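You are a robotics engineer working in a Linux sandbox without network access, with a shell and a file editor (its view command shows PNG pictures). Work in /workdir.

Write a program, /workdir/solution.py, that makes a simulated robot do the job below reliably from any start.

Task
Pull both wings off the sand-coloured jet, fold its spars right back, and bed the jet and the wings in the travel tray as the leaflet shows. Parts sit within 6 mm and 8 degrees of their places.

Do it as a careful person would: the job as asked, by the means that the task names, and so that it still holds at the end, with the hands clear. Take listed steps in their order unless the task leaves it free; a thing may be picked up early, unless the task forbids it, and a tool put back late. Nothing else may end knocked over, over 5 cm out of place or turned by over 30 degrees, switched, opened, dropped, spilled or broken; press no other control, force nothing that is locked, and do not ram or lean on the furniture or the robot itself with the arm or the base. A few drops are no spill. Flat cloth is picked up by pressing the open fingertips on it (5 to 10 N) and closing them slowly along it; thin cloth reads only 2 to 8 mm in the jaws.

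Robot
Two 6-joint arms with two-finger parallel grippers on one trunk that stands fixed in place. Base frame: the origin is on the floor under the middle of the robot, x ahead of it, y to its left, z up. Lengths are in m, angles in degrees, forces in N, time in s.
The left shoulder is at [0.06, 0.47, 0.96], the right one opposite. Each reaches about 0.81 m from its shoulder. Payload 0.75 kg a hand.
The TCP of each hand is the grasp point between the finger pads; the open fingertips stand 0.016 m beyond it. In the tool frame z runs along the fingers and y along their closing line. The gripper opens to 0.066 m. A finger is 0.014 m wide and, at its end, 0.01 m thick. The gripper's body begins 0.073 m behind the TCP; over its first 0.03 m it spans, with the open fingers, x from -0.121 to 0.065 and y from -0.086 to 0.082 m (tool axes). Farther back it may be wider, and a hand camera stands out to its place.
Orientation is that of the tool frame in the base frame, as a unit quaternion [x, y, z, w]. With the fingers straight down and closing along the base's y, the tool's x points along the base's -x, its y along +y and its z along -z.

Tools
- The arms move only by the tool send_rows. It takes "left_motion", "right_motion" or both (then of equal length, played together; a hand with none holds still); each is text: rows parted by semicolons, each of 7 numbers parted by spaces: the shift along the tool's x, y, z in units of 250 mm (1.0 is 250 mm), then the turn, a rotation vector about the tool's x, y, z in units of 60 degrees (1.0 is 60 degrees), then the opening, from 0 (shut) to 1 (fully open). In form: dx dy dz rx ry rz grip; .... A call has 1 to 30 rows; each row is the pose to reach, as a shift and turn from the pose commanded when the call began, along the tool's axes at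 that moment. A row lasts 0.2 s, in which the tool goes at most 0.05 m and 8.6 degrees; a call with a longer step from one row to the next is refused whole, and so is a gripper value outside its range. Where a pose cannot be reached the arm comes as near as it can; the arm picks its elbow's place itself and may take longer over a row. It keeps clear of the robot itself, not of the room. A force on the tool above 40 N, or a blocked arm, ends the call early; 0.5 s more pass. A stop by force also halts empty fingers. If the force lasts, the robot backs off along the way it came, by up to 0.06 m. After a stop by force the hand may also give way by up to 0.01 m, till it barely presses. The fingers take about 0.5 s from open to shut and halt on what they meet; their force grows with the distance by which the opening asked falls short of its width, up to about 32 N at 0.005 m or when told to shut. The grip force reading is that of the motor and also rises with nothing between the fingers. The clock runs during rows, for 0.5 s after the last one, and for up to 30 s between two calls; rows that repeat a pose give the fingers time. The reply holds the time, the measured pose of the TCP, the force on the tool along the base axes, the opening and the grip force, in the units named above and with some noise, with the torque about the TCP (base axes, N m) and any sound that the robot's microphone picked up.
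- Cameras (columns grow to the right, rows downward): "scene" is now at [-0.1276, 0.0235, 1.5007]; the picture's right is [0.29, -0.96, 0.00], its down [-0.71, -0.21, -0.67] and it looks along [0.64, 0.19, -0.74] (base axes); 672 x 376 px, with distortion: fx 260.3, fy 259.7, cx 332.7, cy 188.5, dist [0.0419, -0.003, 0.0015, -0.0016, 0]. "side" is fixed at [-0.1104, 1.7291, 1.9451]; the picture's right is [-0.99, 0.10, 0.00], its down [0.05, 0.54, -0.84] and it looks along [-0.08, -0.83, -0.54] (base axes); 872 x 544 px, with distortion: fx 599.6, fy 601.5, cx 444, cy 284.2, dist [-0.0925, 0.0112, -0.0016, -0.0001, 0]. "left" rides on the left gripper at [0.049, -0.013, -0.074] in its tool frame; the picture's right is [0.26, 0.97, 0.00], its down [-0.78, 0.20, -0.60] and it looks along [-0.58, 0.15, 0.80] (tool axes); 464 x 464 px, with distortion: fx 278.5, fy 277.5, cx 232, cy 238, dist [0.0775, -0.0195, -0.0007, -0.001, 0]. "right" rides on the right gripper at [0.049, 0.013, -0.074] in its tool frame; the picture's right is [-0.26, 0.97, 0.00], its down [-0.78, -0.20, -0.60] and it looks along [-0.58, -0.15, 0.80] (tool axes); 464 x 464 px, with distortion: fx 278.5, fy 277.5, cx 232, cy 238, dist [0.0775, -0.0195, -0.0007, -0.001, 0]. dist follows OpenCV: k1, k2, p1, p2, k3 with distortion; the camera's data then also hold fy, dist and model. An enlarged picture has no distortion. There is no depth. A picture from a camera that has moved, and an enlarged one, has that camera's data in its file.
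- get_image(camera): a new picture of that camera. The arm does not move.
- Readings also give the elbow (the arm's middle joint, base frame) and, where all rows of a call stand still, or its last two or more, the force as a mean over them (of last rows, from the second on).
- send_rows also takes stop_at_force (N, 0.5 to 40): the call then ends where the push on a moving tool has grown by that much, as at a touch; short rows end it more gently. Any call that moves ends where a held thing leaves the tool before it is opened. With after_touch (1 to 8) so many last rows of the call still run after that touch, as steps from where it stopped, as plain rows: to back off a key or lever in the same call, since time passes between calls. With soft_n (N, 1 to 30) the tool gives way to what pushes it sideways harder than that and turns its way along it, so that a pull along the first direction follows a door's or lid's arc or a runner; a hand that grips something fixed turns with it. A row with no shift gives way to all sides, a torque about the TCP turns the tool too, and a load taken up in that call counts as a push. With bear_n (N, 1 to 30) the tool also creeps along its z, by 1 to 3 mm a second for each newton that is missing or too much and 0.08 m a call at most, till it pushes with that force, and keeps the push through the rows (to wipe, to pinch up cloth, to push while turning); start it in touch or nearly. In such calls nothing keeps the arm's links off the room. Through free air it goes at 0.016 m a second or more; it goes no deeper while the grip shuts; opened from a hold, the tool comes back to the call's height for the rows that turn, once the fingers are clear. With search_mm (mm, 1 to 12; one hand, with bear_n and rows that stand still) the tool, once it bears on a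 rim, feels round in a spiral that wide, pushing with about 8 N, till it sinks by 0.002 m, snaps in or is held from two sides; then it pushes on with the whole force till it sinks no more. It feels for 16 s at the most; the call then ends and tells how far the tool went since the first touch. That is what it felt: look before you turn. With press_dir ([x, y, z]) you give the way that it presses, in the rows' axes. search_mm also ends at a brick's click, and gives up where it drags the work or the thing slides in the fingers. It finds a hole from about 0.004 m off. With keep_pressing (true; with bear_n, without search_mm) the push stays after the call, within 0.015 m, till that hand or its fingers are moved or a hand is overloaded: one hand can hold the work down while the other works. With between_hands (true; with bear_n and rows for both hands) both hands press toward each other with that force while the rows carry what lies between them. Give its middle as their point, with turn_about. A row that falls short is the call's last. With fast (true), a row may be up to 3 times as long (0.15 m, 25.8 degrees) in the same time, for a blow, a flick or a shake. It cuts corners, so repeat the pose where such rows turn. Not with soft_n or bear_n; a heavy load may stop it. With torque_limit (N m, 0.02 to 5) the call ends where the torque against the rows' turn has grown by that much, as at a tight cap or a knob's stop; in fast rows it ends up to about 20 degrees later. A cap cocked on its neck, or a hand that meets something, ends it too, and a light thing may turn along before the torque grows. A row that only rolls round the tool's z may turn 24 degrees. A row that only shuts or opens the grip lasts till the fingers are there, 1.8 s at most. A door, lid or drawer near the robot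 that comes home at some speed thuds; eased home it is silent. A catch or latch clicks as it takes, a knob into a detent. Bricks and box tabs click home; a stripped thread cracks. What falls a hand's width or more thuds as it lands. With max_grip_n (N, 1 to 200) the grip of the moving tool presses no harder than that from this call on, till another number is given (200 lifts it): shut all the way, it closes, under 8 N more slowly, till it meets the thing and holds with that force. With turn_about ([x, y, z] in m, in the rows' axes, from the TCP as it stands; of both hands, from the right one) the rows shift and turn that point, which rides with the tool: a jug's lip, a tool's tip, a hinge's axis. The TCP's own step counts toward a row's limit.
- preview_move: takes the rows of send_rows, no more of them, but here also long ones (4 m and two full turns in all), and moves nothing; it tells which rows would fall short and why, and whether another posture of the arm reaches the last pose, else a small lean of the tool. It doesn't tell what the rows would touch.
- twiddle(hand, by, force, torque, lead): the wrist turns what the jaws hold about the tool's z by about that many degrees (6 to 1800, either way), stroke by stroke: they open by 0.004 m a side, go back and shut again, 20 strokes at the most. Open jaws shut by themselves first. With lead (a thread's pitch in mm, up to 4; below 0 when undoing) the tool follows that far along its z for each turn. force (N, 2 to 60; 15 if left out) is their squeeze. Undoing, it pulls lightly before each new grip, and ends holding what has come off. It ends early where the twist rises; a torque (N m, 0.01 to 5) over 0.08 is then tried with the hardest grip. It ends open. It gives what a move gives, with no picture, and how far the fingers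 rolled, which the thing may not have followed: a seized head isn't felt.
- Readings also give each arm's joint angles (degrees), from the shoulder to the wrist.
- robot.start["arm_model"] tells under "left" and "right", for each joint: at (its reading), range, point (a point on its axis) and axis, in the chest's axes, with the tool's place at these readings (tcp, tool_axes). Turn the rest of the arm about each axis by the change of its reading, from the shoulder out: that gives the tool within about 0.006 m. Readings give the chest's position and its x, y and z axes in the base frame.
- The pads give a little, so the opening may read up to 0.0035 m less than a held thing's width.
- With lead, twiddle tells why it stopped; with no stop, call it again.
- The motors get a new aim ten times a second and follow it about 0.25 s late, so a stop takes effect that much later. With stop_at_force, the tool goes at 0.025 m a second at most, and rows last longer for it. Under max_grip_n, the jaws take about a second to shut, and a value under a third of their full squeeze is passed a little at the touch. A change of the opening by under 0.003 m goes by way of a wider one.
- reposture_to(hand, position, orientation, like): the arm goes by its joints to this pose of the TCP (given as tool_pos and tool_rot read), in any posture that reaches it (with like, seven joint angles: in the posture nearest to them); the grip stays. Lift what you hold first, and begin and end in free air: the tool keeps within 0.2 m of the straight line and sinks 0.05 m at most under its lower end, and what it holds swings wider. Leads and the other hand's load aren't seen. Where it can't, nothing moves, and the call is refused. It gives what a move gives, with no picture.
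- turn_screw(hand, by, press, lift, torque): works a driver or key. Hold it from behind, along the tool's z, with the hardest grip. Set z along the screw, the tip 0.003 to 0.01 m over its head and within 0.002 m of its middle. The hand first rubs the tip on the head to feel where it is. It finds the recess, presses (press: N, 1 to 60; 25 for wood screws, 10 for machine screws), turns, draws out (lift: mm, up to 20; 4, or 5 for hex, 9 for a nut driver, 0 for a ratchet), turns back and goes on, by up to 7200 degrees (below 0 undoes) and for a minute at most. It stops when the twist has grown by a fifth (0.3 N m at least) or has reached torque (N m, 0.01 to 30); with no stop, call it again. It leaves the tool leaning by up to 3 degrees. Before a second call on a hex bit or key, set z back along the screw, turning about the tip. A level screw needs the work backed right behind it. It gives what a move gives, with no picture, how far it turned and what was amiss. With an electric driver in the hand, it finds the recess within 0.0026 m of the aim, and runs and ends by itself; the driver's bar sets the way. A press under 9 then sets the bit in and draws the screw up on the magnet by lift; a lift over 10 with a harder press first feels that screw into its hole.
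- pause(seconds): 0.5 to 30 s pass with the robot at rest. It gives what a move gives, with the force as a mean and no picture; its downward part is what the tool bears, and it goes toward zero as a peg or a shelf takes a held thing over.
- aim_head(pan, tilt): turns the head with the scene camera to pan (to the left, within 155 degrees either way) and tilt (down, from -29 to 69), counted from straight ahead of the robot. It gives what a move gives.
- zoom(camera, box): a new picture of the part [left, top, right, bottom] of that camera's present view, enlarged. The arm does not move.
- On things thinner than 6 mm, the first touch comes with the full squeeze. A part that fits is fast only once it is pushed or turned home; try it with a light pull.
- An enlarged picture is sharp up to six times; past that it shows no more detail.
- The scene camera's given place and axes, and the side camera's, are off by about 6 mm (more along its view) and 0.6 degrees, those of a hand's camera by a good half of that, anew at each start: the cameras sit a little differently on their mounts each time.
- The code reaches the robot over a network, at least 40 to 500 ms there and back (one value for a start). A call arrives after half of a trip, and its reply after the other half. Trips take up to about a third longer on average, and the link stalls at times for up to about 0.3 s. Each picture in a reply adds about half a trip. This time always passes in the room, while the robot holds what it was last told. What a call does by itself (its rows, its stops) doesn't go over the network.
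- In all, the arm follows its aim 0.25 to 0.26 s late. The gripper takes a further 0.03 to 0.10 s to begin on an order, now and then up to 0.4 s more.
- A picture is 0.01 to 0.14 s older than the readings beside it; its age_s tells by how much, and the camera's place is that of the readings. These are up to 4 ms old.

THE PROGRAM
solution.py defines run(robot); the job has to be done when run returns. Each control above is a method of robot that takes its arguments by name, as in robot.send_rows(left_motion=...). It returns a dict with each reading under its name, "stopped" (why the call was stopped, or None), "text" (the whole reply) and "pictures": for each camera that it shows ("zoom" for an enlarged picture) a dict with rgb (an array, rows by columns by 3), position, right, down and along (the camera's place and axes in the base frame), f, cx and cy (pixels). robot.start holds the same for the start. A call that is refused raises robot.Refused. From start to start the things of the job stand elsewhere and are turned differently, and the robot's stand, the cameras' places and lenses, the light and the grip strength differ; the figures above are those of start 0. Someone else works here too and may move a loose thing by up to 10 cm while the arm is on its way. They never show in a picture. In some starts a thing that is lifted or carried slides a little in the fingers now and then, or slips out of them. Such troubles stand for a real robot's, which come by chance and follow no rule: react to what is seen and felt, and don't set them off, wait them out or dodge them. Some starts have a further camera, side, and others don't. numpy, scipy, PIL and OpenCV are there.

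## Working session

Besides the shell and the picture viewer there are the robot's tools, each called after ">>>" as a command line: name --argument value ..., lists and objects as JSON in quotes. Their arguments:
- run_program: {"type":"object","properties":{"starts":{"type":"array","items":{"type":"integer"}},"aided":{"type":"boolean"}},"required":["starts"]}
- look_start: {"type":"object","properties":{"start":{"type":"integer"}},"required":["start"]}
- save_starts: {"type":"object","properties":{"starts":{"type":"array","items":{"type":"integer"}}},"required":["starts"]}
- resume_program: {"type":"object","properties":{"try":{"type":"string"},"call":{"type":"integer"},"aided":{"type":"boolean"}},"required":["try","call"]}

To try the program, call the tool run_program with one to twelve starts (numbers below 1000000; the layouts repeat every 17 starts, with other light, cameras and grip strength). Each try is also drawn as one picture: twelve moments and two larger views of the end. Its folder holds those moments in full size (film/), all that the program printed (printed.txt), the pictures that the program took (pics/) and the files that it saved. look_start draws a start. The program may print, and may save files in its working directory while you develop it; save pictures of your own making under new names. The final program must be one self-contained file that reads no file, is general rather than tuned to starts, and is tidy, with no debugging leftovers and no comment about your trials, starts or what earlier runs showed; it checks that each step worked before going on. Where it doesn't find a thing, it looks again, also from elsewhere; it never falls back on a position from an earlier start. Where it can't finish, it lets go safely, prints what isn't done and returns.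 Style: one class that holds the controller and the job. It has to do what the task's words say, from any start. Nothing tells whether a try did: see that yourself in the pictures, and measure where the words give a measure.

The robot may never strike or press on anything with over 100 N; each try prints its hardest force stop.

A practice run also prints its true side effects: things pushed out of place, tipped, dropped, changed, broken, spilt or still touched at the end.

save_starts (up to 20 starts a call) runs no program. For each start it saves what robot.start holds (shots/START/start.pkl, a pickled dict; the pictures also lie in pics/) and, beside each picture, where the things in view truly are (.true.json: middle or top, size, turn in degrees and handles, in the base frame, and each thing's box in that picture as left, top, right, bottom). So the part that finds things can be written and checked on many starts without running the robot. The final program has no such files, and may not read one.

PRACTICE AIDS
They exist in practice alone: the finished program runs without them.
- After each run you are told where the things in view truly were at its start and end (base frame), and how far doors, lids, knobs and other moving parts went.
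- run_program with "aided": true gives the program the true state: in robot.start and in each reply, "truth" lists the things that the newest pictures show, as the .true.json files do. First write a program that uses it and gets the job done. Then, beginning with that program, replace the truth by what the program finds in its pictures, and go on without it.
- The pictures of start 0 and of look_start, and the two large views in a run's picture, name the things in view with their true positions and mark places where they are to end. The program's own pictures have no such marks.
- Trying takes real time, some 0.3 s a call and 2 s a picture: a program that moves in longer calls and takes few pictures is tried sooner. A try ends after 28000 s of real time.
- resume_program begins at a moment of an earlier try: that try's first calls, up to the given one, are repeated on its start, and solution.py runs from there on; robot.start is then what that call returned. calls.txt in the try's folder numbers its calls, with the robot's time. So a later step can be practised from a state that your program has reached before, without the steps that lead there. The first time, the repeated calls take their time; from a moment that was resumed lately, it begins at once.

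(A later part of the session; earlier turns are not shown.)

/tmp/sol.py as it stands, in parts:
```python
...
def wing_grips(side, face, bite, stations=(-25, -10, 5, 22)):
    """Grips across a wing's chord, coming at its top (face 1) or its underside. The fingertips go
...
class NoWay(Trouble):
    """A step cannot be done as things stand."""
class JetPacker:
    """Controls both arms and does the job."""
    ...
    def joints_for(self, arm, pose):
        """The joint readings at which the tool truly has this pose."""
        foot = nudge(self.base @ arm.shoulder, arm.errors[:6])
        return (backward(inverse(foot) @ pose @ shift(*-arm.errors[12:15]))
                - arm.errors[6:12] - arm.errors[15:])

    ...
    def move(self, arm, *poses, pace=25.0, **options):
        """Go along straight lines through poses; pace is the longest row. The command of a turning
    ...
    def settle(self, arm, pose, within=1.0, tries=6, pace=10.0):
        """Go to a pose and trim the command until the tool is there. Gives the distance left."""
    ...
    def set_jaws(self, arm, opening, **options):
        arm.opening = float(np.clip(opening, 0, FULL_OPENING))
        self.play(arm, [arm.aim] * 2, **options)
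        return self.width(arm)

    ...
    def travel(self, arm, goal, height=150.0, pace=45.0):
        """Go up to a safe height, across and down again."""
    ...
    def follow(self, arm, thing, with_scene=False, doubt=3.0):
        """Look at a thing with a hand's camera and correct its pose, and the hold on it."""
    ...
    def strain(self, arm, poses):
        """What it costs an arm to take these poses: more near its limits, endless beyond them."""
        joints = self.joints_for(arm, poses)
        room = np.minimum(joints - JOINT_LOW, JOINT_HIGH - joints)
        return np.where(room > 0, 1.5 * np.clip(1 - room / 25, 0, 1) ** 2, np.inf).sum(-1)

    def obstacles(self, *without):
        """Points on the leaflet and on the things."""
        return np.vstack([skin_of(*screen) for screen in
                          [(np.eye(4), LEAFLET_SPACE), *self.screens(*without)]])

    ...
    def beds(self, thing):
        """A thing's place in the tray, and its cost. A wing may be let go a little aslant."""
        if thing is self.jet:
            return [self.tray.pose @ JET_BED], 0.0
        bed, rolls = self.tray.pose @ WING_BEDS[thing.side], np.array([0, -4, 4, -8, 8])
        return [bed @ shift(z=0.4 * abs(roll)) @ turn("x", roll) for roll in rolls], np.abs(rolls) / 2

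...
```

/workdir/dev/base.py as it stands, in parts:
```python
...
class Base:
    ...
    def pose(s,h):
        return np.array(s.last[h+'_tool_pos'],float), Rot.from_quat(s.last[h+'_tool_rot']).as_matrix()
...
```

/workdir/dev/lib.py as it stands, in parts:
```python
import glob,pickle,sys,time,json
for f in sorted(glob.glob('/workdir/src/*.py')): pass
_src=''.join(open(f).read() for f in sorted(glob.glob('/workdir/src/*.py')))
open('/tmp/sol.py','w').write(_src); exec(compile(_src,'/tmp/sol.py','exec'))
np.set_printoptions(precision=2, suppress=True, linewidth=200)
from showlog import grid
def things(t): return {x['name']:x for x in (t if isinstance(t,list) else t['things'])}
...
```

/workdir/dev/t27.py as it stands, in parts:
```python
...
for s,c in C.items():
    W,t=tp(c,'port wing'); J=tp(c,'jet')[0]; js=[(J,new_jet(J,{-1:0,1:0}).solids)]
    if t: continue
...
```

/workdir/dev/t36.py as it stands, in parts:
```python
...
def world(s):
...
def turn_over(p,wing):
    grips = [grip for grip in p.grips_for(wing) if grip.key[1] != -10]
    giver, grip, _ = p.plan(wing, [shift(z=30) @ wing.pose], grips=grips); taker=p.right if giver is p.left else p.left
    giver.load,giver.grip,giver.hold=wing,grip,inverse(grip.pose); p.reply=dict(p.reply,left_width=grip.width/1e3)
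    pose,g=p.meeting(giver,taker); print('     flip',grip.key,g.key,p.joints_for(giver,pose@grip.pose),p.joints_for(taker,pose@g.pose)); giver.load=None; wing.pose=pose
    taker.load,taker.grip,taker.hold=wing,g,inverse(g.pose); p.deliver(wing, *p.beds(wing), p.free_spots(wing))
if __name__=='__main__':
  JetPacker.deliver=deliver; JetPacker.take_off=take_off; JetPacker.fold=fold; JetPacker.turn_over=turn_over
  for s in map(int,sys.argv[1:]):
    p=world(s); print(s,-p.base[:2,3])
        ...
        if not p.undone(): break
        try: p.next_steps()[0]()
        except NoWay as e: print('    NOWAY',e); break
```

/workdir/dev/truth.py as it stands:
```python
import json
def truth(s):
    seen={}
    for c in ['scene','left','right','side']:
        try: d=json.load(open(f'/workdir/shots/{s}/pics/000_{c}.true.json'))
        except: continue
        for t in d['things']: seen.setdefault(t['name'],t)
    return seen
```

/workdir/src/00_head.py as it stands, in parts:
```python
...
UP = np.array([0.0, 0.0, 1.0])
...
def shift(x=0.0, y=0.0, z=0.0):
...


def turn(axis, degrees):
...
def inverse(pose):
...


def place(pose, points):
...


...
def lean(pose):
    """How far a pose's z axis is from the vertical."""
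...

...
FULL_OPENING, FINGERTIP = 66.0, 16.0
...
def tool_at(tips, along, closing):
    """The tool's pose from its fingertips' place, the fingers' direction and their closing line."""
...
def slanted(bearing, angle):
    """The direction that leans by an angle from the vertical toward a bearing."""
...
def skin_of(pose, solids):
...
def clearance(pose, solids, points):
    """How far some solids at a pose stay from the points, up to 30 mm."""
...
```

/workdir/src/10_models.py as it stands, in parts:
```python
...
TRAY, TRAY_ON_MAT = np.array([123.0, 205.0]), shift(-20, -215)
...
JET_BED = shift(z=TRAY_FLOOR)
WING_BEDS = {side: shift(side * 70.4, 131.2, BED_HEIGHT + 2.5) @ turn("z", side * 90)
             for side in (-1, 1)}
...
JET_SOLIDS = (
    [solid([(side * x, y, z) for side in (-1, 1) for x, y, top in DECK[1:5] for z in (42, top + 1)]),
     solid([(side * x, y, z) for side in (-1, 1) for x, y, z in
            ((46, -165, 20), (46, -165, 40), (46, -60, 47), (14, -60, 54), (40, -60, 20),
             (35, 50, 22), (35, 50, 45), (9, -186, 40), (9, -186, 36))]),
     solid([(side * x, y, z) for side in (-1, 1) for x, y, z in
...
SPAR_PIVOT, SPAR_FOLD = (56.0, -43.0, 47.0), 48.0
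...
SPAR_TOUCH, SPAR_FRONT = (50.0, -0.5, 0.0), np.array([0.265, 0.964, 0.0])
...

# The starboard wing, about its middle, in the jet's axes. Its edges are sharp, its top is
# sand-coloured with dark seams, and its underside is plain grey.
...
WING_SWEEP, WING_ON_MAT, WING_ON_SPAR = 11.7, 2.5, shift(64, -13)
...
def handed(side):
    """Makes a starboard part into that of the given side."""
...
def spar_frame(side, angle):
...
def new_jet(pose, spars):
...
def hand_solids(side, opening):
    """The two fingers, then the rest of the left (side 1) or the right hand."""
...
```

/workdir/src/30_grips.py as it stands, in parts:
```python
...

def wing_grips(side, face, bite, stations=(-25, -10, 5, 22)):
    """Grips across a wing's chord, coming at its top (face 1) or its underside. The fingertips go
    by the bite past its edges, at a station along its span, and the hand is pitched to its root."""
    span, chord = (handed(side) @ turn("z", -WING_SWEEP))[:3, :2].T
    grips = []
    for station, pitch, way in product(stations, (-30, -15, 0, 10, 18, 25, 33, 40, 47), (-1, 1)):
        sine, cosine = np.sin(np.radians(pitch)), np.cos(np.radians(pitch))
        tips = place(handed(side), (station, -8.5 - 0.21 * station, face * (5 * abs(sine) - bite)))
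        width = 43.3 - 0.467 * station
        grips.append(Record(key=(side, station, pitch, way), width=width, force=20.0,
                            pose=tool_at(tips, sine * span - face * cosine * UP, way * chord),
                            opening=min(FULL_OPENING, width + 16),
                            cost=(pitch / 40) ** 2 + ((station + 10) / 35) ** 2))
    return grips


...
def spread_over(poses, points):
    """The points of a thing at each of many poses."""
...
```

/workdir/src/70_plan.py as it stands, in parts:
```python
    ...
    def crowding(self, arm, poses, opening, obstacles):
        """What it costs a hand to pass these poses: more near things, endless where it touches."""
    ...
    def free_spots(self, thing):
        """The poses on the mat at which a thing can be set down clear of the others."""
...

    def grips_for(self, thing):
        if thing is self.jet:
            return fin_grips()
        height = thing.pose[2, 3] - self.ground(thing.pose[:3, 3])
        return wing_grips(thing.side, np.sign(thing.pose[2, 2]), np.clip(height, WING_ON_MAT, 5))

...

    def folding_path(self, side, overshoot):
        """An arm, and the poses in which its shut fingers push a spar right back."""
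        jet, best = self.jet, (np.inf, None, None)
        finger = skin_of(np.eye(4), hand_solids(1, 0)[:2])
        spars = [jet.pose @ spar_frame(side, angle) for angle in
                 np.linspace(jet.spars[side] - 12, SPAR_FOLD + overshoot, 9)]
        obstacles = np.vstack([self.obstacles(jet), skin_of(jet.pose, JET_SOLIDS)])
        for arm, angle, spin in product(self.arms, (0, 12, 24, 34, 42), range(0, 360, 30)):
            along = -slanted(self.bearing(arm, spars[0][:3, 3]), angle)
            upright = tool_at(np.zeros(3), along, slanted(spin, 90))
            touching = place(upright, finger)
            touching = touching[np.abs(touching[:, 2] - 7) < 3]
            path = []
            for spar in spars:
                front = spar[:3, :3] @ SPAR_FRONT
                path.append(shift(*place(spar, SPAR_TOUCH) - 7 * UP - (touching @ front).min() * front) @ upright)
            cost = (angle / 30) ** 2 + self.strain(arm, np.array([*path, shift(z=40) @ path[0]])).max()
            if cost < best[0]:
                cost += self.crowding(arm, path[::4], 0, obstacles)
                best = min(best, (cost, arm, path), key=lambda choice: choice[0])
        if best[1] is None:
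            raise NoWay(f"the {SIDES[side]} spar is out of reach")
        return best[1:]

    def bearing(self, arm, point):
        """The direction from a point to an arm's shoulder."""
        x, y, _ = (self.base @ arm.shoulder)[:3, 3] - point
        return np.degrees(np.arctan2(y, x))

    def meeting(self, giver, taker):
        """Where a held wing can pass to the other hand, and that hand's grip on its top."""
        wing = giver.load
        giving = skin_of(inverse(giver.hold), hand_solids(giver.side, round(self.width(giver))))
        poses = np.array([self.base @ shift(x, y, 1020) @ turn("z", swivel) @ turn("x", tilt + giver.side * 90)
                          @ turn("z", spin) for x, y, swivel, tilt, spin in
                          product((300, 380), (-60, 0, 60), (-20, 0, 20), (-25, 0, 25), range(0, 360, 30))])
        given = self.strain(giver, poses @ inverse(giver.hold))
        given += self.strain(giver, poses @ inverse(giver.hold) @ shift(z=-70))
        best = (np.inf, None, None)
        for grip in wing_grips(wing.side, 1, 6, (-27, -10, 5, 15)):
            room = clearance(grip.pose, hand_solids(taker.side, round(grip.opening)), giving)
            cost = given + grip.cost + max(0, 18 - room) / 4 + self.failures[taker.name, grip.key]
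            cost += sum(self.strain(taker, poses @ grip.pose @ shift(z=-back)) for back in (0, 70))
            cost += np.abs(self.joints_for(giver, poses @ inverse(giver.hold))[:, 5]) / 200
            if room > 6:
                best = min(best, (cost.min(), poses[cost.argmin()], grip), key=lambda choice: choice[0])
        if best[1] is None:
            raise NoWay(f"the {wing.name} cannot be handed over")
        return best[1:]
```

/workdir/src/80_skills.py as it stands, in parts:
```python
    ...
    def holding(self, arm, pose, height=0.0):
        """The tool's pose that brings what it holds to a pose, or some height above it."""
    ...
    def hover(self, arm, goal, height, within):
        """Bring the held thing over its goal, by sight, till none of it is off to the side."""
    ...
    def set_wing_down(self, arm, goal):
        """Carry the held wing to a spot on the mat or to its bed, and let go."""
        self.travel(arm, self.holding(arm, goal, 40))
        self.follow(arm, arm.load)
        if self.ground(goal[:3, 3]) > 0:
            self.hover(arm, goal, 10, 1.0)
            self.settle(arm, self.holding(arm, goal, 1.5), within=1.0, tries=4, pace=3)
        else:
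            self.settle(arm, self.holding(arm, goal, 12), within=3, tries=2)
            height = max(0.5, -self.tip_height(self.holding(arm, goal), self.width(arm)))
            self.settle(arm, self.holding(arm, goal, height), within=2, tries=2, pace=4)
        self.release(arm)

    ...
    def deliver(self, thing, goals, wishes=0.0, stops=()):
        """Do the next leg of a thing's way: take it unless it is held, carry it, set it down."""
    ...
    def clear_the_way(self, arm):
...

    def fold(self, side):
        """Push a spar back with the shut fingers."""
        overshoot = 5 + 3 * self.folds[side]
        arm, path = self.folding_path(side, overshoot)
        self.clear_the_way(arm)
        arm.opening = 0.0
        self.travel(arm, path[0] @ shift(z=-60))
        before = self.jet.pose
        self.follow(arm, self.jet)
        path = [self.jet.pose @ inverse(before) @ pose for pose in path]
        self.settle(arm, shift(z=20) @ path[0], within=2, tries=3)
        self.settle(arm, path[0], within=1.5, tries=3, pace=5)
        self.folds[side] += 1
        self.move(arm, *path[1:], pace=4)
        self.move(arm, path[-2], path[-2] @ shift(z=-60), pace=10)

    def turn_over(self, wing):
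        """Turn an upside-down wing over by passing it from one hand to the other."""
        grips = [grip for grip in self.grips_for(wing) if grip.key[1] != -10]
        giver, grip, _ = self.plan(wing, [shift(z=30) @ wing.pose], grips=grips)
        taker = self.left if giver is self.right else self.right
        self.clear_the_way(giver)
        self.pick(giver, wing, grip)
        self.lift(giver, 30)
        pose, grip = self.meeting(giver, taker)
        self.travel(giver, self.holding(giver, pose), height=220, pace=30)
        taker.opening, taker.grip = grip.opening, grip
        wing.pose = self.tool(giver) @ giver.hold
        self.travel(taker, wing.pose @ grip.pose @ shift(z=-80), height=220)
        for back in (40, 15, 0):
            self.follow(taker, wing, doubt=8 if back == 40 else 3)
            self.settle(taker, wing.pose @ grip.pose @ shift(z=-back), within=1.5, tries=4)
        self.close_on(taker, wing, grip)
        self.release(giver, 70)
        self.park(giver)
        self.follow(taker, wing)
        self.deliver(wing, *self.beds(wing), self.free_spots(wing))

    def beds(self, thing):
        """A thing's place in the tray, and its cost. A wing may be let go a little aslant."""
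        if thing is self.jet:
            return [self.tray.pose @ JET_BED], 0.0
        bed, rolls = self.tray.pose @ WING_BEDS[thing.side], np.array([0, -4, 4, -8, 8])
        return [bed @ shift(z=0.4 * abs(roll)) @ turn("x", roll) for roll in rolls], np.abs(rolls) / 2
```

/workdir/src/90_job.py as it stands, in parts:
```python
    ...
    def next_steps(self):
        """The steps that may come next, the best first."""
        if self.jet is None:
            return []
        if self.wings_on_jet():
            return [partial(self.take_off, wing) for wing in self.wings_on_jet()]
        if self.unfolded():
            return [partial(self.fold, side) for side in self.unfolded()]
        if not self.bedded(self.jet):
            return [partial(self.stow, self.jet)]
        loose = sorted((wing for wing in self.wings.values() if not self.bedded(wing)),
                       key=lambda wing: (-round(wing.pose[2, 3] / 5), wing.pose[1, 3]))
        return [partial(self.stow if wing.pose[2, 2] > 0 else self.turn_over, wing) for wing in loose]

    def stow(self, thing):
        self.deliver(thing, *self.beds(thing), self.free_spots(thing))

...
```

```bash
cd /workdir/dev && cat > t37.py <<'E'
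from t36 import *
for s in (9,2,16):
    p=world(s); w=p.wings[1]; p.spars.update({-1:48,1:48}); p.jet=new_jet(TRAY_ON_MAT@JET_BED,p.spars); ob=p.obstacles(w)
    for name,arm,P in [('pick',p.left,w.pose)]+[(f'bed{k}',p.right,b) for k,b in enumerate(p.beds(w)[0]) if k in(0,1,3,2,4)]:
        o=[]
        for g in wing_grips(1,1,2.5):
            T=P@g.pose; st=p.strain(arm,T); s2=p.strain(arm,shift(z=35)@T)
            if np.isfinite(st):
                sol=hand_solids(arm.side,round(g.width+7)); o.append(f'{g.key[1:]} {st:.1f}/{s2:.1f} f{clearance(T,sol[:2],ob):.0f} b{clearance(T,sol[2:],ob):.0f}')
        print(s,name,'; '.join(o[:14]))
E
python3 t37.py
```

```text
9 pick 
9 bed0 (-25, 18, -1) 1.6/1.5 f-5 b18; (-25, 18, 1) 1.6/1.5 f-5 b15; (-25, 25, -1) 0.9/0.6 f-6 b6; (-25, 25, 1) 0.9/0.6 f-5 b8; (-25, 33, -1) 0.6/0.4 f-9 b-10; (-25, 33, 1) 0.6/0.4 f-7 b-1; (-25, 40, -1) 0.6/0.3 f-11 b-22; (-25, 40, 1) 0.6/0.3 f-10 b-9; (-25, 47, -1) 0.6/0.3 f-14 b-22; (-25, 47, 1) 0.6/0.3 f-13 b-13; (-10, 25, -1) 1.3/1.1 f-1 b6; (-10, 25, 1) 1.3/1.1 f1 b9; (-10, 33, -1) 0.8/0.5 f-4 b-9; (-10, 33, 1) 0.8/0.5 f-2 b-1
9 bed1 (-25, 10, -1) 2.1/2.1 f-3 b22; (-25, 10, 1) 2.1/2.1 f-3 b17; (-25, 18, -1) 0.8/0.6 f-6 b15; (-25, 18, 1) 0.8/0.6 f-4 b13; (-25, 25, -1) 0.6/0.4 f-9 b4; (-25, 25, 1) 0.6/0.4 f-7 b7; (-25, 33, -1) 0.4/0.2 f-12 b-10; (-25, 33, 1) 0.4/0.2 f-10 b-2; (-25, 40, -1) 0.4/0.2 f-14 b-22; (-25, 40, 1) 0.4/0.2 f-12 b-10; (-25, 47, -1) 0.5/0.2 f-15 b-22; (-25, 47, 1) 0.5/0.2 f-14 b-14; (-10, 18, -1) 1.3/1.2 f-1 b14; (-10, 18, 1) 1.3/1.2 f1 b13
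9 bed2 (-25, 25, -1) 1.6/1.3 f-4 b8; (-25, 25, 1) 1.6/1.3 f-4 b11; (-25, 33, -1) 0.9/0.6 f-5 b-8; (-25, 33, 1) 0.9/0.6 f-4 b1; (-25, 40, -1) 0.8/0.5 f-8 b-20; (-25, 40, 1) 0.8/0.5 f-6 b-7; (-25, 47, -1) 0.7/0.4 f-11 b-22; (-25, 47, 1) 0.7/0.4 f-9 b-14; (-10, 33, -1) 1.2/0.9 f-0 b-7; (-10, 33, 1) 1.2/0.9 f2 b2; (-10, 40, -1) 0.9/0.6 f-3 b-20; (-10, 40, 1) 0.9/0.6 f-1 b-7; (-10, 47, -1) 0.9/0.5 f-6 b-22; (-10, 47, 1) 0.9/0.5 f-5 b-14
9 bed3 (-25, 10, -1) 1.0/0.8 f-7 b18; (-25, 10, 1) 1.0/0.8 f-6 b14; (-25, 18, -1) 0.5/0.3 f-10 b12; (-25, 18, 1) 0.5/0.3 f-8 b10; (-25, 25, -1) 0.4/0.2 f-12 b3; (-25, 25, 1) 0.4/0.2 f-10 b6; (-25, 33, -1) 0.3/0.1 f-14 b-11; (-25, 33, 1) 0.3/0.1 f-13 b-3; (-25, 40, -1) 0.3/0.1 f-15 b-22; (-25, 40, 1) 0.3/0.1 f-15 b-11; (-25, 47, -1) 0.4/0.2 f-15 b-22; (-25, 47, 1) 0.4/0.2 f-15 b-14; (-10, 10, -1) 1.7/1.7 f-1 b17; (-10, 10, 1) 1.7/1.7 f-0 b15
9 bed4 (-25, 33, -1) 1.4/1.1 f-5 b-6; (-25, 33, 1) 1.4/1.1 f-5 b3; (-25, 40, -1) 1.0/0.7 f-5 b-18; (-25, 40, 1) 1.0/0.7 f-5 b-4; (-25, 47, -1) 0.9/0.6 f-8 b-22; (-25, 47, 1) 0.9/0.6 f-5 b-13; (-10, 40, -1) 1.3/1.0 f-2 b-19; (-10, 40, 1) 1.3/1.0 f-1 b-4; (-10, 47, -1) 1.1/0.7 f-4 b-22; (-10, 47, 1) 1.1/0.7 f-3 b-12; (5, 47, -1) 1.3/0.9 f1 b-22; (5, 47, 1) 1.3/0.9 f3 b-13
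2 pick (-25, 25, -1) 2.1/1.8 f30 b30; (-25, 25, 1) 1.7/1.3 f30 b30; (-25, 33, -1) 0.9/0.6 f30 b17; (-25, 33, 1) 0.8/0.5 f30 b30; (-25, 40, -1) 0.8/0.4 f30 b4; (-25, 40, 1) 0.8/0.4 f30 b30; (-25, 47, -1) 1.1/0.7 f30 b-9; (-25, 47, 1) 1.1/0.7 f30 b30; (-10, 33, -1) 1.4/1.1 f30 b18; (-10, 33, 1) 1.2/0.9 f30 b30; (-10, 40, -1) 0.9/0.6 f30 b7; (-10, 40, 1) 0.9/0.6 f30 b30; (-10, 47, -1) 1.2/0.8 f30 b-4; (-10, 47, 1) 1.2/0.8 f30 b30
2 bed0 (-25, 33, -1) 1.2/0.9 f-9 b-10; (-25, 33, 1) 1.2/0.9 f-7 b-1; (-25, 40, -1) 0.9/0.6 f-11 b-22; (-25, 40, 1) 0.9/0.6 f-10 b-9; (-25, 47, -1) 0.9/0.6 f-14 b-22; (-25, 47, 1) 0.9/0.6 f-13 b-13; (-10, 40, -1) 1.2/0.9 f-7 b-22; (-10, 40, 1) 1.2/0.9 f-5 b-9; (-10, 47, -1) 1.1/0.7 f-9 b-22; (-10, 47, 1) 1.1/0.7 f-7 b-14; (5, 47, -1) 1.4/1.0 f-4 b-22; (5, 47, 1) 1.4/1.0 f-2 b-13
2 bed1 (-25, 25, -1) 1.3/1.1 f-9 b4; (-25, 25, 1) 1.3/1.1 f-7 b7; (-25, 33, -1) 0.8/0.5 f-12 b-10; (-25, 33, 1) 0.8/0.5 f-10 b-2; (-25, 40, -1) 0.7/0.4 f-14 b-22; (-25, 40, 1) 0.7/0.4 f-12 b-10; (-25, 47, -1) 0.7/0.4 f-15 b-22; (-25, 47, 1) 0.7/0.4 f-14 b-14; (-10, 33, -1) 1.1/0.8 f-7 b-10; (-10, 33, 1) 1.1/0.8 f-5 b-1; (-10, 40, -1) 0.9/0.6 f-9 b-22; (-10, 40, 1) 0.9/0.6 f-7 b-10; (-10, 47, -1) 0.9/0.5 f-11 b-22; (-10, 47, 1) 0.9/0.5 f-10 b-13
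2 bed2 (-25, 40, -1) 1.3/0.9 f-8 b-20; (-25, 40, 1) 1.3/0.9 f-6 b-7; (-25, 47, -1) 1.1/0.7 f-11 b-22; (-25, 47, 1) 1.1/0.7 f-9 b-14; (-10, 47, -1) 1.4/0.9 f-6 b-22; (-10, 47, 1) 1.4/0.9 f-5 b-14
2 bed3 (-25, 18, -1) 1.5/1.3 f-10 b12; (-25, 18, 1) 1.5/1.3 f-8 b10; (-25, 25, -1) 0.8/0.5 f-12 b3; (-25, 25, 1) 0.8/0.5 f-10 b6; (-25, 33, -1) 0.6/0.4 f-14 b-11; (-25, 33, 1) 0.6/0.4 f-13 b-3; (-25, 40, -1) 0.5/0.3 f-15 b-22; (-25, 40, 1) 0.5/0.3 f-15 b-11; (-25, 47, -1) 0.6/0.3 f-15 b-22; (-25, 47, 1) 0.6/0.3 f-15 b-14; (-10, 25, -1) 1.2/1.0 f-7 b3; (-10, 25, 1) 1.2/1.0 f-5 b7; (-10, 33, -1) 0.8/0.5 f-10 b-11; (-10, 33, 1) 0.8/0.5 f-8 b-2
2 bed4 (-25, 47, -1) 1.4/1.0 f-8 b-22; (-25, 47, 1) 1.4/1.0 f-5 b-13
16 pick (-25, 10, -1) 2.7/3.0 f30 b30; (-25, 10, 1) 1.9/2.2 f30 b30; (-25, 18, -1) 0.9/0.8 f30 b30; (-25, 18, 1) 0.4/0.3 f30 b30; (-25, 25, -1) 0.4/0.4 f30 b30; (-25, 25, 1) 0.2/0.1 f30 b30; (-25, 33, -1) 0.1/0.0 f30 b17; (-25, 33, 1) 0.1/0.0 f30 b30; (-25, 40, -1) 0.3/0.1 f30 b3; (-25, 40, 1) 0.3/0.1 f30 b30; (-25, 47, -1) 0.6/0.5 f30 b-9; (-25, 47, 1) 0.6/0.5 f30 b30; (-10, 18, -1) 1.4/1.4 f30 b30; (-10, 18, 1) 0.8/0.8 f30 b30
16 bed0 (-25, 10, -1) 1.5/1.4 f-5 b25; (-25, 10, 1) 1.5/1.4 f-5 b20; (-25, 18, -1) 0.6/0.4 f-5 b18; (-25, 18, 1) 0.6/0.4 f-5 b15; (-25, 25, -1) 0.4/0.2 f-6 b6; (-25, 25, 1) 0.4/0.2 f-5 b8; (-25, 33, -1) 0.3/0.1 f-9 b-10; (-25, 33, 1) 0.3/0.1 f-7 b-1; (-25, 40, -1) 0.2/0.1 f-11 b-22; (-25, 40, 1) 0.2/0.1 f-10 b-9; (-25, 47, -1) 0.3/0.1 f-14 b-22; (-25, 47, 1) 0.3/0.1 f-13 b-13; (-10, 18, -1) 1.0/0.8 f2 b16; (-10, 18, 1) 1.0/0.8 f3 b15
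16 bed1 (-25, 10, -1) 0.8/0.6 f-3 b22; (-25, 10, 1) 0.8/0.6 f-3 b17; (-25, 18, -1) 0.4/0.2 f-6 b15; (-25, 18, 1) 0.4/0.2 f-4 b13; (-25, 25, -1) 0.3/0.1 f-9 b4; (-25, 25, 1) 0.3/0.1 f-7 b7; (-25, 33, -1) 0.2/0.1 f-12 b-10; (-25, 33, 1) 0.2/0.1 f-10 b-2; (-25, 40, -1) 0.2/0.0 f-14 b-22; (-25, 40, 1) 0.2/0.0 f-12 b-10; (-25, 47, -1) 0.2/0.1 f-15 b-22; (-25, 47, 1) 0.2/0.1 f-14 b-14; (-10, 10, -1) 1.4/1.3 f2 b20; (-10, 10, 1) 1.4/1.3 f3 b17
16 bed2 (-25, 18, -1) 1.0/0.8 f-4 b23; (-25, 18, 1) 1.0/0.8 f-4 b18; (-25, 25, -1) 0.6/0.4 f-4 b8; (-25, 25, 1) 0.6/0.4 f-4 b11; (-25, 33, -1) 0.4/0.2 f-5 b-8; (-25, 33, 1) 0.4/0.2 f-4 b1; (-25, 40, -1) 0.3/0.1 f-8 b-20; (-25, 40, 1) 0.3/0.1 f-6 b-7; (-25, 47, -1) 0.3/0.1 f-11 b-22; (-25, 47, 1) 0.3/0.1 f-9 b-14; (-10, 18, -1) 1.8/1.7 f2 b22; (-10, 18, 1) 1.8/1.7 f2 b19; (-10, 25, -1) 0.8/0.6 f3 b9; (-10, 25, 1) 0.8/0.6 f3 b12
16 bed3 (-25, 0, -1) 1.9/1.8 f-3 b24; (-25, 0, 1) 1.9/1.8 f-3 b22; (-25, 10, -1) 0.5/0.3 f-7 b18; (-25, 10, 1) 0.5/0.3 f-6 b14; (-25, 18, -1) 0.3/0.1 f-10 b12; (-25, 18, 1) 0.3/0.1 f-8 b10; (-25, 25, -1) 0.2/0.1 f-12 b3; (-25, 25, 1) 0.2/0.1 f-10 b6; (-25, 33, -1) 0.1/0.0 f-14 b-11; (-25, 33, 1) 0.1/0.0 f-13 b-3; (-25, 40, -1) 0.1/0.0 f-15 b-22; (-25, 40, 1) 0.1/0.0 f-15 b-11; (-25, 47, -1) 0.1/0.0 f-15 b-22; (-25, 47, 1) 0.1/0.0 f-15 b-14
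16 bed4 (-25, 18, -1) 2.0/1.9 f-5 b25; (-25, 18, 1) 2.0/1.9 f-5 b22; (-25, 25, -1) 0.9/0.6 f-5 b11; (-25, 25, 1) 0.9/0.6 f-5 b13; (-25, 33, -1) 0.6/0.3 f-5 b-6; (-25, 33, 1) 0.6/0.3 f-5 b3; (-25, 40, -1) 0.4/0.2 f-5 b-18; (-25, 40, 1) 0.4/0.2 f-5 b-4; (-25, 47, -1) 0.4/0.2 f-8 b-22; (-25, 47, 1) 0.4/0.2 f-5 b-13; (-10, 25, -1) 1.4/1.2 f2 b11; (-10, 25, 1) 1.4/1.2 f2 b14; (-10, 33, -1) 0.8/0.5 f-0 b-5; (-10, 33, 1) 0.8/0.5 f1 b5
```

```bash
cd /workdir && python3 - <<'E'
p='src/30_grips.py'; s=open(p).read()
s=s.replace("stations=(-25, -10, 5, 22)","stations=(-30, -20, -8, 5, 22)").replace("cost=(pitch / 40) ** 2 + ((station + 10) / 35) ** 2))","cost=(pitch / (40 if pitch > 0 else 22)) ** 2 + ((station + 8) / 35) ** 2))")
open(p,'w').write(s)
p='src/70_plan.py'; s=open(p).read()
a=s.index('    def folding_path'); b=s.index('    def bearing')
s=s[:a]+'''    def finger_path(self, points, fronts, obstacles):
        """An arm, and the poses in which its shut fingers touch some points in turn: with their
        side, from the given fronts, or with their tips where the fronts are None."""
        finger, best = skin_of(np.eye(4), hand_solids(1, 0)[:2]), (np.inf, None, None)
        for arm, angle, spin in product(self.arms, (0, 12, 24, 34, 42, 50), range(0, 360, 30)):
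            upright = tool_at(np.zeros(3), -slanted(self.bearing(arm, points[0]), angle), slanted(spin, 90))
            skin = place(upright, finger)
            if fronts is None:
                tips = points - skin[skin[:, 2].argmin()] * (0.5, 0.5, 1)
            else:
                side = skin[np.abs(skin[:, 2] - 7) < 3]
                tips = points - 7 * UP - (side @ fronts.T).min(0)[:, None] * fronts
            path = [shift(*tip) @ upright for tip in tips]
            cost = (angle / 30) ** 2 + self.strain(arm, np.array([*path, shift(z=40) @ path[0]])).max()
            if cost < best[0]:
                cost += self.crowding(arm, path[::4], 0, obstacles)
                best = min(best, (cost, arm, path), key=lambda choice: choice[0])
        if best[1] is None:
            raise NoWay("the fingers cannot get there")
        return best[1:]

'''+s[b:]
s=s.replace('''    def grips_for(self''','''    def stops(self, thing):
        """The free spots that lie between the arms."""
        spots = self.free_spots(thing)
        x, y, _ = place(inverse(self.base), spots[:, :3, 3]).T
        return spots[np.hypot(x - 60, np.abs(y) + 470) < (820 if thing is self.jet else 690)]

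    def grips_for(self''')
s=s.replace("wing_grips(wing.side, 1, 6, (-27, -10, 5, 15))","wing_grips(wing.side, 1, 6)")
s=s.replace("""        best = (np.inf, None, None)
        for grip in wing_grips""","""        given += np.abs(self.joints_for(giver, poses @ inverse(giver.hold))[:, 5]) / 200
        best = (np.inf, None, None)
        for grip in wing_grips""").replace("""            cost += np.abs(self.joints_for(giver, poses @ inverse(giver.hold))[:, 5]) / 200
""","")
open(p,'w').write(s)
p='src/80_skills.py'; s=open(p).read()
s=s.replace('''        overshoot = 5 + 3 * self.folds[side]
        arm, path = self.folding_path(side, overshoot)
        self.clear_the_way(arm)
        arm.opening = 0.0
        self.travel(arm, path[0] @ shift(z=-60))
        before = self.jet.pose
        self.follow(arm, self.jet)
        path = [self.jet.pose @ inverse(before) @ pose for pose in path]
        self.settle(arm, shift(z=20) @ path[0], within=2, tries=3)
        self.settle(arm, path[0], within=1.5, tries=3, pace=5)
        self.folds[side] += 1
        self.move(arm, *path[1:], pace=4)
        self.move(arm, path[-2], path[-2] @ shift(z=-60), pace=10)
''','''        jet = self.jet
        spars = np.array([jet.pose @ spar_frame(side, angle) for angle in
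                          np.linspace(jet.spars[side] - 12, SPAR_FOLD + 5 + 3 * self.folds[side], 9)])
        arm, path = self.finger_path(spread_over(spars, [SPAR_TOUCH])[:, 0], spars[:, :3, :3] @ SPAR_FRONT,
                                     np.vstack([self.obstacles(jet), skin_of(jet.pose, JET_SOLIDS)]))
        path = self.reach_with_fingers(arm, jet, path)
        self.settle(arm, path[0], within=1.5, tries=3, pace=5)
        self.folds[side] += 1
        self.move(arm, *path[1:], pace=4)
        self.move(arm, path[-2], path[-2] @ shift(z=-60), pace=10)

    def reach_with_fingers(self, arm, thing, path):
        """Bring the shut fingers over the start of a path. Gives the path as the thing is seen."""
        self.clear_the_way(arm)
        before, arm.opening = thing.pose, FULL_OPENING
        self.travel(arm, path[0] @ shift(z=-70))
        self.follow(arm, thing)
        self.set_jaws(arm, 0)
        path = [thing.pose @ inverse(before) @ pose for pose in path]
        self.settle(arm, shift(z=18) @ path[0], within=2, tries=3)
        return path

    def drag(self, wing):
        """Slide a wing that cannot be gripped to an easier place, with the fingertips on it."""
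        obstacles = self.obstacles(wing)

        def ease(way):
            rooms = [clearance(shift(*part * way) @ wing.pose, wing.solids, obstacles) for part in (0.3, 0.6, 1)]
            return sum(rooms) - np.linalg.norm(wing.pose[:2, 3] + way[:2] - (-60, 120))

        way = max((60 * slanted(bearing, 90) for bearing in range(0, 360, 15)), key=ease)
        points = place(wing.pose @ handed(wing.side), [(x, -6 - 0.2 * x, 0) for x in (-45, -12, 25)])
        for point in sorted(points, key=lambda point: -point @ way):
            with suppress(NoWay):
                arm, path = self.finger_path(point + 3 * UP + np.outer(np.linspace(0, 1, 5), way), None, obstacles)
                path = self.reach_with_fingers(arm, wing, path)
                self.move(arm, path[0], *[shift(z=-9) @ pose for pose in path], pace=4)
                self.move(arm, path[-1] @ shift(z=-50), pace=10)
                return
        raise NoWay(f"the {wing.name} is out of reach")
''')
s=s.replace('''        grips = [grip for grip in self.grips_for(wing) if grip.key[1] != -10]
''','''        grips = wing_grips(wing.side, -1, WING_ON_MAT, [22])
''').replace("self.deliver(wing, *self.beds(wing), self.free_spots(wing))","self.stow(wing)")
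a=s.index('    def beds(')
s=s[:a]+'''    def beds(self, thing):
        """A thing's place in the tray, and its cost. Where the hand has no room, a wing may be let
        go at the height of the pegs, or a little aslant."""
        if thing is self.jet:
            return [self.tray.pose @ JET_BED], 0.0
        bed, ways = self.tray.pose @ WING_BEDS[thing.side], list(product((0, 4, 7), (0, -4, 4, -8, 8)))
        return ([bed @ shift(z=height + 0.3 * abs(roll)) @ turn("x", roll) for height, roll in ways],
                np.array([0.6 * height + 0.7 * abs(roll) for height, roll in ways]))
'''
s=s.replace("self.hover(arm, goal, 10, 1.0)\n            self.settle(arm, self.holding(arm, goal, 1.5), within=1.0, tries=4, pace=3)","""self.hover(arm, goal, max(0, 30 - goal[2, 3]), 1.0)
            self.settle(arm, self.holding(arm, goal, 1), within=0.8, tries=5, pace=3)""")
open(p,'w').write(s)
p='src/90_job.py'; s=open(p).read()
s=s.replace("self.free_spots(thing))","self.stops(thing))")
s=s.replace('''        return [partial(self.stow if wing.pose[2, 2] > 0 else self.turn_over, wing) for wing in loose]
''','''        return ([partial(self.stow if wing.pose[2, 2] > 0 else self.turn_over, wing) for wing in loose]
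                + [partial(self.drag, wing) for wing in loose])
''')
open(p,'w').write(s)
p='dev/t36.py'; s=open(p).read()
a=s.index('def fold('); b=s.index('def turn_over')
s=s[:a]+'''def reach(p,arm,thing,path):
    print('     fingers',thing.name,arm.name,'lean %.0f'%lean(path[0]),path[-1][:3,3]-path[0][:3,3])
    if thing is not p.jet: thing.pose=shift(*(path[-1][:3,3]-path[0][:3,3]))@thing.pose
    return path
def fold(p,side):
    _fold(p,side); p.spars[side]=48; p.jet.solids=new_jet(p.jet.pose,p.spars).solids
_fold=JetPacker.fold
'''+s[b:]
s=s.replace("grips = [grip for grip in p.grips_for(wing) if grip.key[1] != -10]","grips=wing_grips(wing.side, -1, WING_ON_MAT, [22])").replace("p.deliver(wing, *p.beds(wing), p.free_spots(wing))","p.stow(wing)")
s=s.replace("  for s in map","  JetPacker.reach_with_fingers=reach; JetPacker.move=JetPacker.settle=lambda *a,**k:0\n  for s in map")
s=s.replace("""        try: p.next_steps()[0]()
        except NoWay as e: print('    NOWAY',e); break""","""        for st in p.next_steps():
            try: st(); break
            except NoWay as e: print('    NOWAY',e)
        else: break""")
open(p,'w').write(s)
E
cd dev; (python3 t36.py 0 1 2 3 5 6 7 8 > /tmp/o1.txt 2>&1 & python3 t36.py 9 10 11 12 13 14 15 > /tmp/o2.txt 2>&1; wait); cat /tmp/o1.txt /tmp/o2.txt | sed 's/starboard wing/S/; s/port wing/P/; s/  */ /g' | awk '/^[0-9]/{printf "\n%s:",$0;next}{printf "%s;",$0}'
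```

```text
0 [505. 0.]: nearer [110. -23. 0.]; jet l(-1, 0, 1)->[-120. 320. 0.]15 0.3s; off S [108. 30. 0.] l(-8, 0, 1)->[ 90. 334. 44.]27; S l(-8, 0, 1)->[ 40. 380. 2.]15 0.8s; fingers jet left lean 0 [ 23. -53. 0.]; fingers jet left lean 0 [ 9. -56. 0.]; jet l(-1, 35, 1)->[-80. 80. 0.]-75 0.6s; jet r(1, 35, 1)->[ -20. -215. 7.]0 1.1s; P l(-8, 0, -1)->[-100. 80. 2.]-135 4.9s; P r(5, 25, -1)->[-90. -84. 20.]-90 0.9s; S l(-8, 10, 1)->[-120. 60. 2.]15 3.1s; S r(5, 25, 1)->[ 50. -84. 20.]90 2.7s;
1 [455. -50.]: nearer [ -4. -24. 21.]; jet l(1, -20, 1)->[-80. 340. 0.]60 0.4s; nearer [ -4. -24. 21.]; jet l(1, 0, 1)->[-80. 340. 0.]120 0.3s; nearer [ 19. -16. 21.]; jet l(1, 35, 1)->[-80. 340. 0.]180 0.4s; nearer [23. 8. 21.]; jet l(1, 35, 1)->[-80. 200. 0.]180 0.4s; nearer [23. 8. 21.]; jet l(1, 35, 1)->[-80. 220. 0.]-120 1.1s; nearer [ 4. 24. 21.]; jet l(1, 35, 1)->[-80. 140. 0.]-105 0.3s; nearer [-4. 24. 21.]; jet l(1, 35, 1)->[ 60. 160. 0.]-105 0.3s; nearer [-4. 24. 21.]; jet l(1, 35, 1)->[-100. 140. 0.]-90 0.2s; nearer [-4. 24. 21.]; jet r(1, 35, 1)->[-80. 80. 0.]-75 0.4s; nearer [-12. 21. 21.]; jet r(1, 35, 1)->[ 40. 160. 0.]-75 0.5s; nearer [-12. 21. 21.]; jet l(1, 35, 1)->[ 40. 320. 0.]-90 0.4s; nearer [-4. 24. 21.]; jet l(1, 35, 1)->[ 60. 260. 0.]-75 0.3s; nearer [-12. 21. 21.]; jet l(1, 35, 1)->[ 40. 160. 0.]-75 0.3s; nearer [-12. 21. 21.]; jet l(1, 35, 1)->[ 40. 320. 0.]-90 0.5s;
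2 [555. 0.]: fingers jet left lean 0 [ 16. -55. 0.]; fingers jet left lean 24 [ 4. -57. 0.]; jet l(-1, -20, 1)->[-80. 180. 0.]-60 0.4s; jet r(-1, 45, 1)->[ -20. -215. 7.]0 1.8s; P l(-8, 0, -1)->[-100. 80. 2.]-135 4.6s; NOWAY no way was found to move the S; P r(5, 33, -1)->[-90. -84. 20.]-90 1.0s; NOWAY no way was found to move the S; fingers S left lean 24 [-58. -16. 0.]; NOWAY no way was found to move the S; fingers S left lean 24 [-58. -16. 0.]; NOWAY no way was found to move the S; fingers S left lean 12 [-58. -16. 0.]; NOWAY no way was found to move the S; fingers S left lean 0 [-58. -16. 0.]; NOWAY no way was found to move the S; fingers S left lean 12 [58. 16. 0.]; NOWAY no way was found to move the S; fingers S left lean 0 [-58. -16. 0.]; NOWAY no way was found to move the S; fingers S left lean 12 [58. 16. 0.]; NOWAY no way was found to move the S; fingers S left lean 0 [-58. -16. 0.];
3 [ 455. -100.]: off P [-44. 0. 2.] l(-8, 0, -1)->[-152. 167. 60.]0; P l(-8, 0, -1)->[100. 380. 2.]90 0.3s; fingers jet left lean 0 [ -2. -55. 0.]; fingers jet left lean 12 [-15. -57. 0.]; jet r(-1, 35, 1)->[ -20. -215. 7.]0 0.5s; S l(-20, 33, -1)->[-120. 80. 2.]0 3.5s; S r(-8, 18, 1)->[ 50. -84. 20.]90 4.2s; P l(-8, 10, -1)->[-120. 100. 2.]180 4.7s; P r(-8, 18, -1)->[-90. -84. 20.]-90 3.4s;
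5 [505. 0.]: fingers jet left lean 0 [ 56. -18. 0.]; fingers jet left lean 12 [ 49. -28. 0.]; jet l(-1, -20, 1)->[-80. 80. 0.]-75 0.7s; jet r(1, 35, 1)->[ -20. -215. 7.]0 1.0s; P l(-8, 0, -1)->[-100. 80. 2.]-135 4.3s; P r(5, 25, -1)->[-90. -84. 20.]-90 1.1s; S l(-20, 40, 1)->[-120. 60. 2.]15 2.9s; S r(5, 25, 1)->[ 50. -84. 20.]90 2.5s;
6 [455. -50.]: fingers jet left lean 0 [-31. -51. 0.]; fingers jet left lean 24 [-38. -46. 0.]; jet r(1, 45, -1)->[ -20. -215. 7.]0 0.6s; P l(-8, 0, -1)->[-100. 80. 2.]-135 5.0s; S l(-20, 25, -1)->[ 0. 60. 2.]0 3.6s; S r(5, 25, 1)->[ 50. -84. 20.]90 2.7s; P r(-8, 18, -1)->[-90. -84. 20.]-90 1.6s;
7 [505. 0.]: off P [ 4. 24. 21.] l(5, 0, -1)->[-110. 196. 74.]-1; P l(5, 0, -1)->[-80. 380. 2.]75 0.3s; off S [ 57. -19. 0.] l(-30, 33, 1)->[189. 151. 47.]-7; NOWAY no way was found to move the S;
8 [455. -50.]: fingers jet left lean 0 [ 1. -55. 0.]; fingers jet left lean 12 [-12. -58. 0.]; jet r(-1, 45, 1)->[ -20. -215. 7.]0 0.6s; P l(-8, 0, -1)->[-100. 80. 2.]-135 5.3s; S l(-20, 25, 1)->[ 0. 60. 2.]0 3.4s; S r(5, 25, 1)->[ 50. -84. 20.]90 2.4s; P r(-8, 18, -1)->[-90. -84. 20.]-90 1.7s;
9 [555. -50.]: fingers jet left lean 0 [ 10. -58. 0.]; fingers jet left lean 34 [ 4. -52. 0.]; jet l(-1, -20, 1)->[-80. 80. 0.]-75 0.4s; jet r(-1, 35, 1)->[ -20. -215. 7.]0 1.1s; P l(5, -15, -1)->[-100. 80. 2.]-120 3.3s; NOWAY no way was found to move the S; P r(5, 25, -1)->[-90. -84. 20.]-90 2.2s; NOWAY no way was found to move the S; fingers S left lean 34 [-58. -16. 0.]; S l(-30, 33, -1)->[-120. 60. 2.]15 3.0s; S r(-8, 25, 1)->[ 50. -84. 20.]90 2.7s;
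10 [505. -50.]: off P [-82. -17. 0.] l(-8, 0, -1)->[-192. 152. 47.]0; P l(-8, 0, -1)->[-60. 380. 2.]-105 0.4s; nearer [ 82. -17. 0.]; jet r(-1, 45, 1)->[-120. 280. 0.]15 0.2s; off S [84. 5. 0.] l(-8, 18, -1)->[ 94. 262. 47.]15; S l(-8, 18, -1)->[ 20. 380. 2.]-75 0.6s; fingers jet left lean 0 [ 23. -53. 0.]; fingers jet left lean 0 [ 5. -61. 0.]; jet r(-1, 35, 1)->[ -20. -215. 7.]0 0.5s; P l(-8, 10, -1)->[-120. 60. 2.]180 4.2s; P r(-8, 18, -1)->[-90. -84. 20.]-90 2.6s; S l(-8, 18, -1)->[-120. 60. 2.]15 3.1s; S r(-8, 18, 1)->[ 50. -84. 20.]90 2.9s;
11 [505. -50.]: nearer [109. 40. 6.]; jet l(-1, -20, 1)->[-60. 280. 0.]120 0.5s; off S [-20. 114. 6.] l(-8, -15, 1)->[ 27. 555. 50.]86; S l(-8, -15, 1)->[-60. 80. 2.]-165 0.6s; fingers jet left lean 12 [47. 36. 0.]; fingers jet left lean 0 [54. 24. 0.]; jet l(1, 20, 1)->[-100. 160. 0.]-90 1.0s; jet r(1, 35, 1)->[ -20. -215. 7.]0 1.1s; P l(5, -30, 1)->[-90. -84. 24.]-90 6.9s; P r(5, 25, -1)->[-90. -84. 20.]-90 3.3s; S l(5, -15, -1)->[-120. 80. 2.]105 3.3s; S r(-8, 18, 1)->[ 50. -84. 20.]90 2.7s;
12 [455. -50.]: fingers jet left lean 0 [-15. -55. 0.]; fingers jet left lean 24 [-26. -53. 0.]; jet r(1, 45, 1)->[ -20. -215. 7.]0 0.5s; S l(-20, 25, -1)->[-120. 60. 2.]15 3.8s; flip (-1, 22, 0, -1) (-1, -20, 33, -1) [-47. 23. 90. -79. 39. 49.] [ 27. 34. 86. 93. 89. 102.]; NOWAY no way was found to move the P; S r(-8, 18, 1)->[ 50. -84. 20.]90 3.9s; flip (-1, 22, 0, -1) (-1, -20, 33, -1) [-47. 23. 90. -79. 39. 49.] [ 27. 34. 86. 93. 89. 102.]; NOWAY no way was found to move the P; fingers P right lean 12 [ 0. 60. 0.]; flip (-1, -20, 33, -1) (-1, 22, -30, -1) [ 75. 38. 62. -60. 101. 21.] [-40. 33. 79. -85. 57. -6.]; P l(22, -30, -1)->[-100. 80. 2.]-120 5.0s; P r(-8, 18, -1)->[-90. -84. 20.]-90 2.1s;
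13 [455. -50.]: fingers jet left lean 0 [-50. -37. 0.]; fingers jet left lean 24 [-51. -28. 0.]; jet l(-1, 35, 1)->[-80. 80. 0.]-75 0.7s; jet r(-1, 35, 1)->[ -20. -215. 7.]0 1.1s; S l(-20, 25, -1)->[-120. 60. 2.]15 4.4s; P l(-8, 0, -1)->[-100. 160. 2.]-120 3.5s; S r(-8, 18, 1)->[ 50. -84. 20.]90 3.8s; P r(5, 25, -1)->[-90. -84. 20.]-90 1.7s;
14 [505. 0.]: fingers jet left lean 0 [-26. -53. 0.]; fingers jet left lean 34 [-25. -51. 0.]; jet l(-1, 35, 1)->[-80. 260. 0.]-15 1.3s; jet r(1, 45, 1)->[ -20. -215. 7.]0 0.5s; S l(-20, 33, 1)->[-120. 60. 2.]15 3.0s; P l(5, -30, 1)->[-90. -84. 24.]-90 6.3s; P r(5, 25, -1)->[-90. -84. 20.]-90 3.3s; S r(5, 25, 1)->[ 50. -84. 20.]90 2.6s;
15 [ 505. -100.]: off P [-34. 28. 2.] l(5, -15, -1)->[-131. 171. 52.]17; P l(5, -15, -1)->[-60. 380. 2.]75 0.2s; nearer [72. -5. 0.]; jet r(-1, 35, 1)->[-120. 320. 0.]15 0.9s; off S [61. 38. 0.] l(5, 18, -1)->[ 83. 341. 46.]44; S l(5, 18, -1)->[ 60. 380. 2.]15 0.8s; fingers jet left lean 0 [ 23. -53. 0.]; fingers jet left lean 0 [ 5. -61. 0.]; jet r(-1, 35, 1)->[ -20. -215. 7.]0 0.5s; P l(-8, 10, -1)->[-120. 100. 2.]180 4.9s; P r(-8, 18, -1)->[-90. -84. 20.]-90 3.6s; S l(-8, 18, -1)->[-120. 100. 2.]0 4.4s; S r(-8, 18, 1)->[ 50. -84. 20.]90 4.1s;
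```

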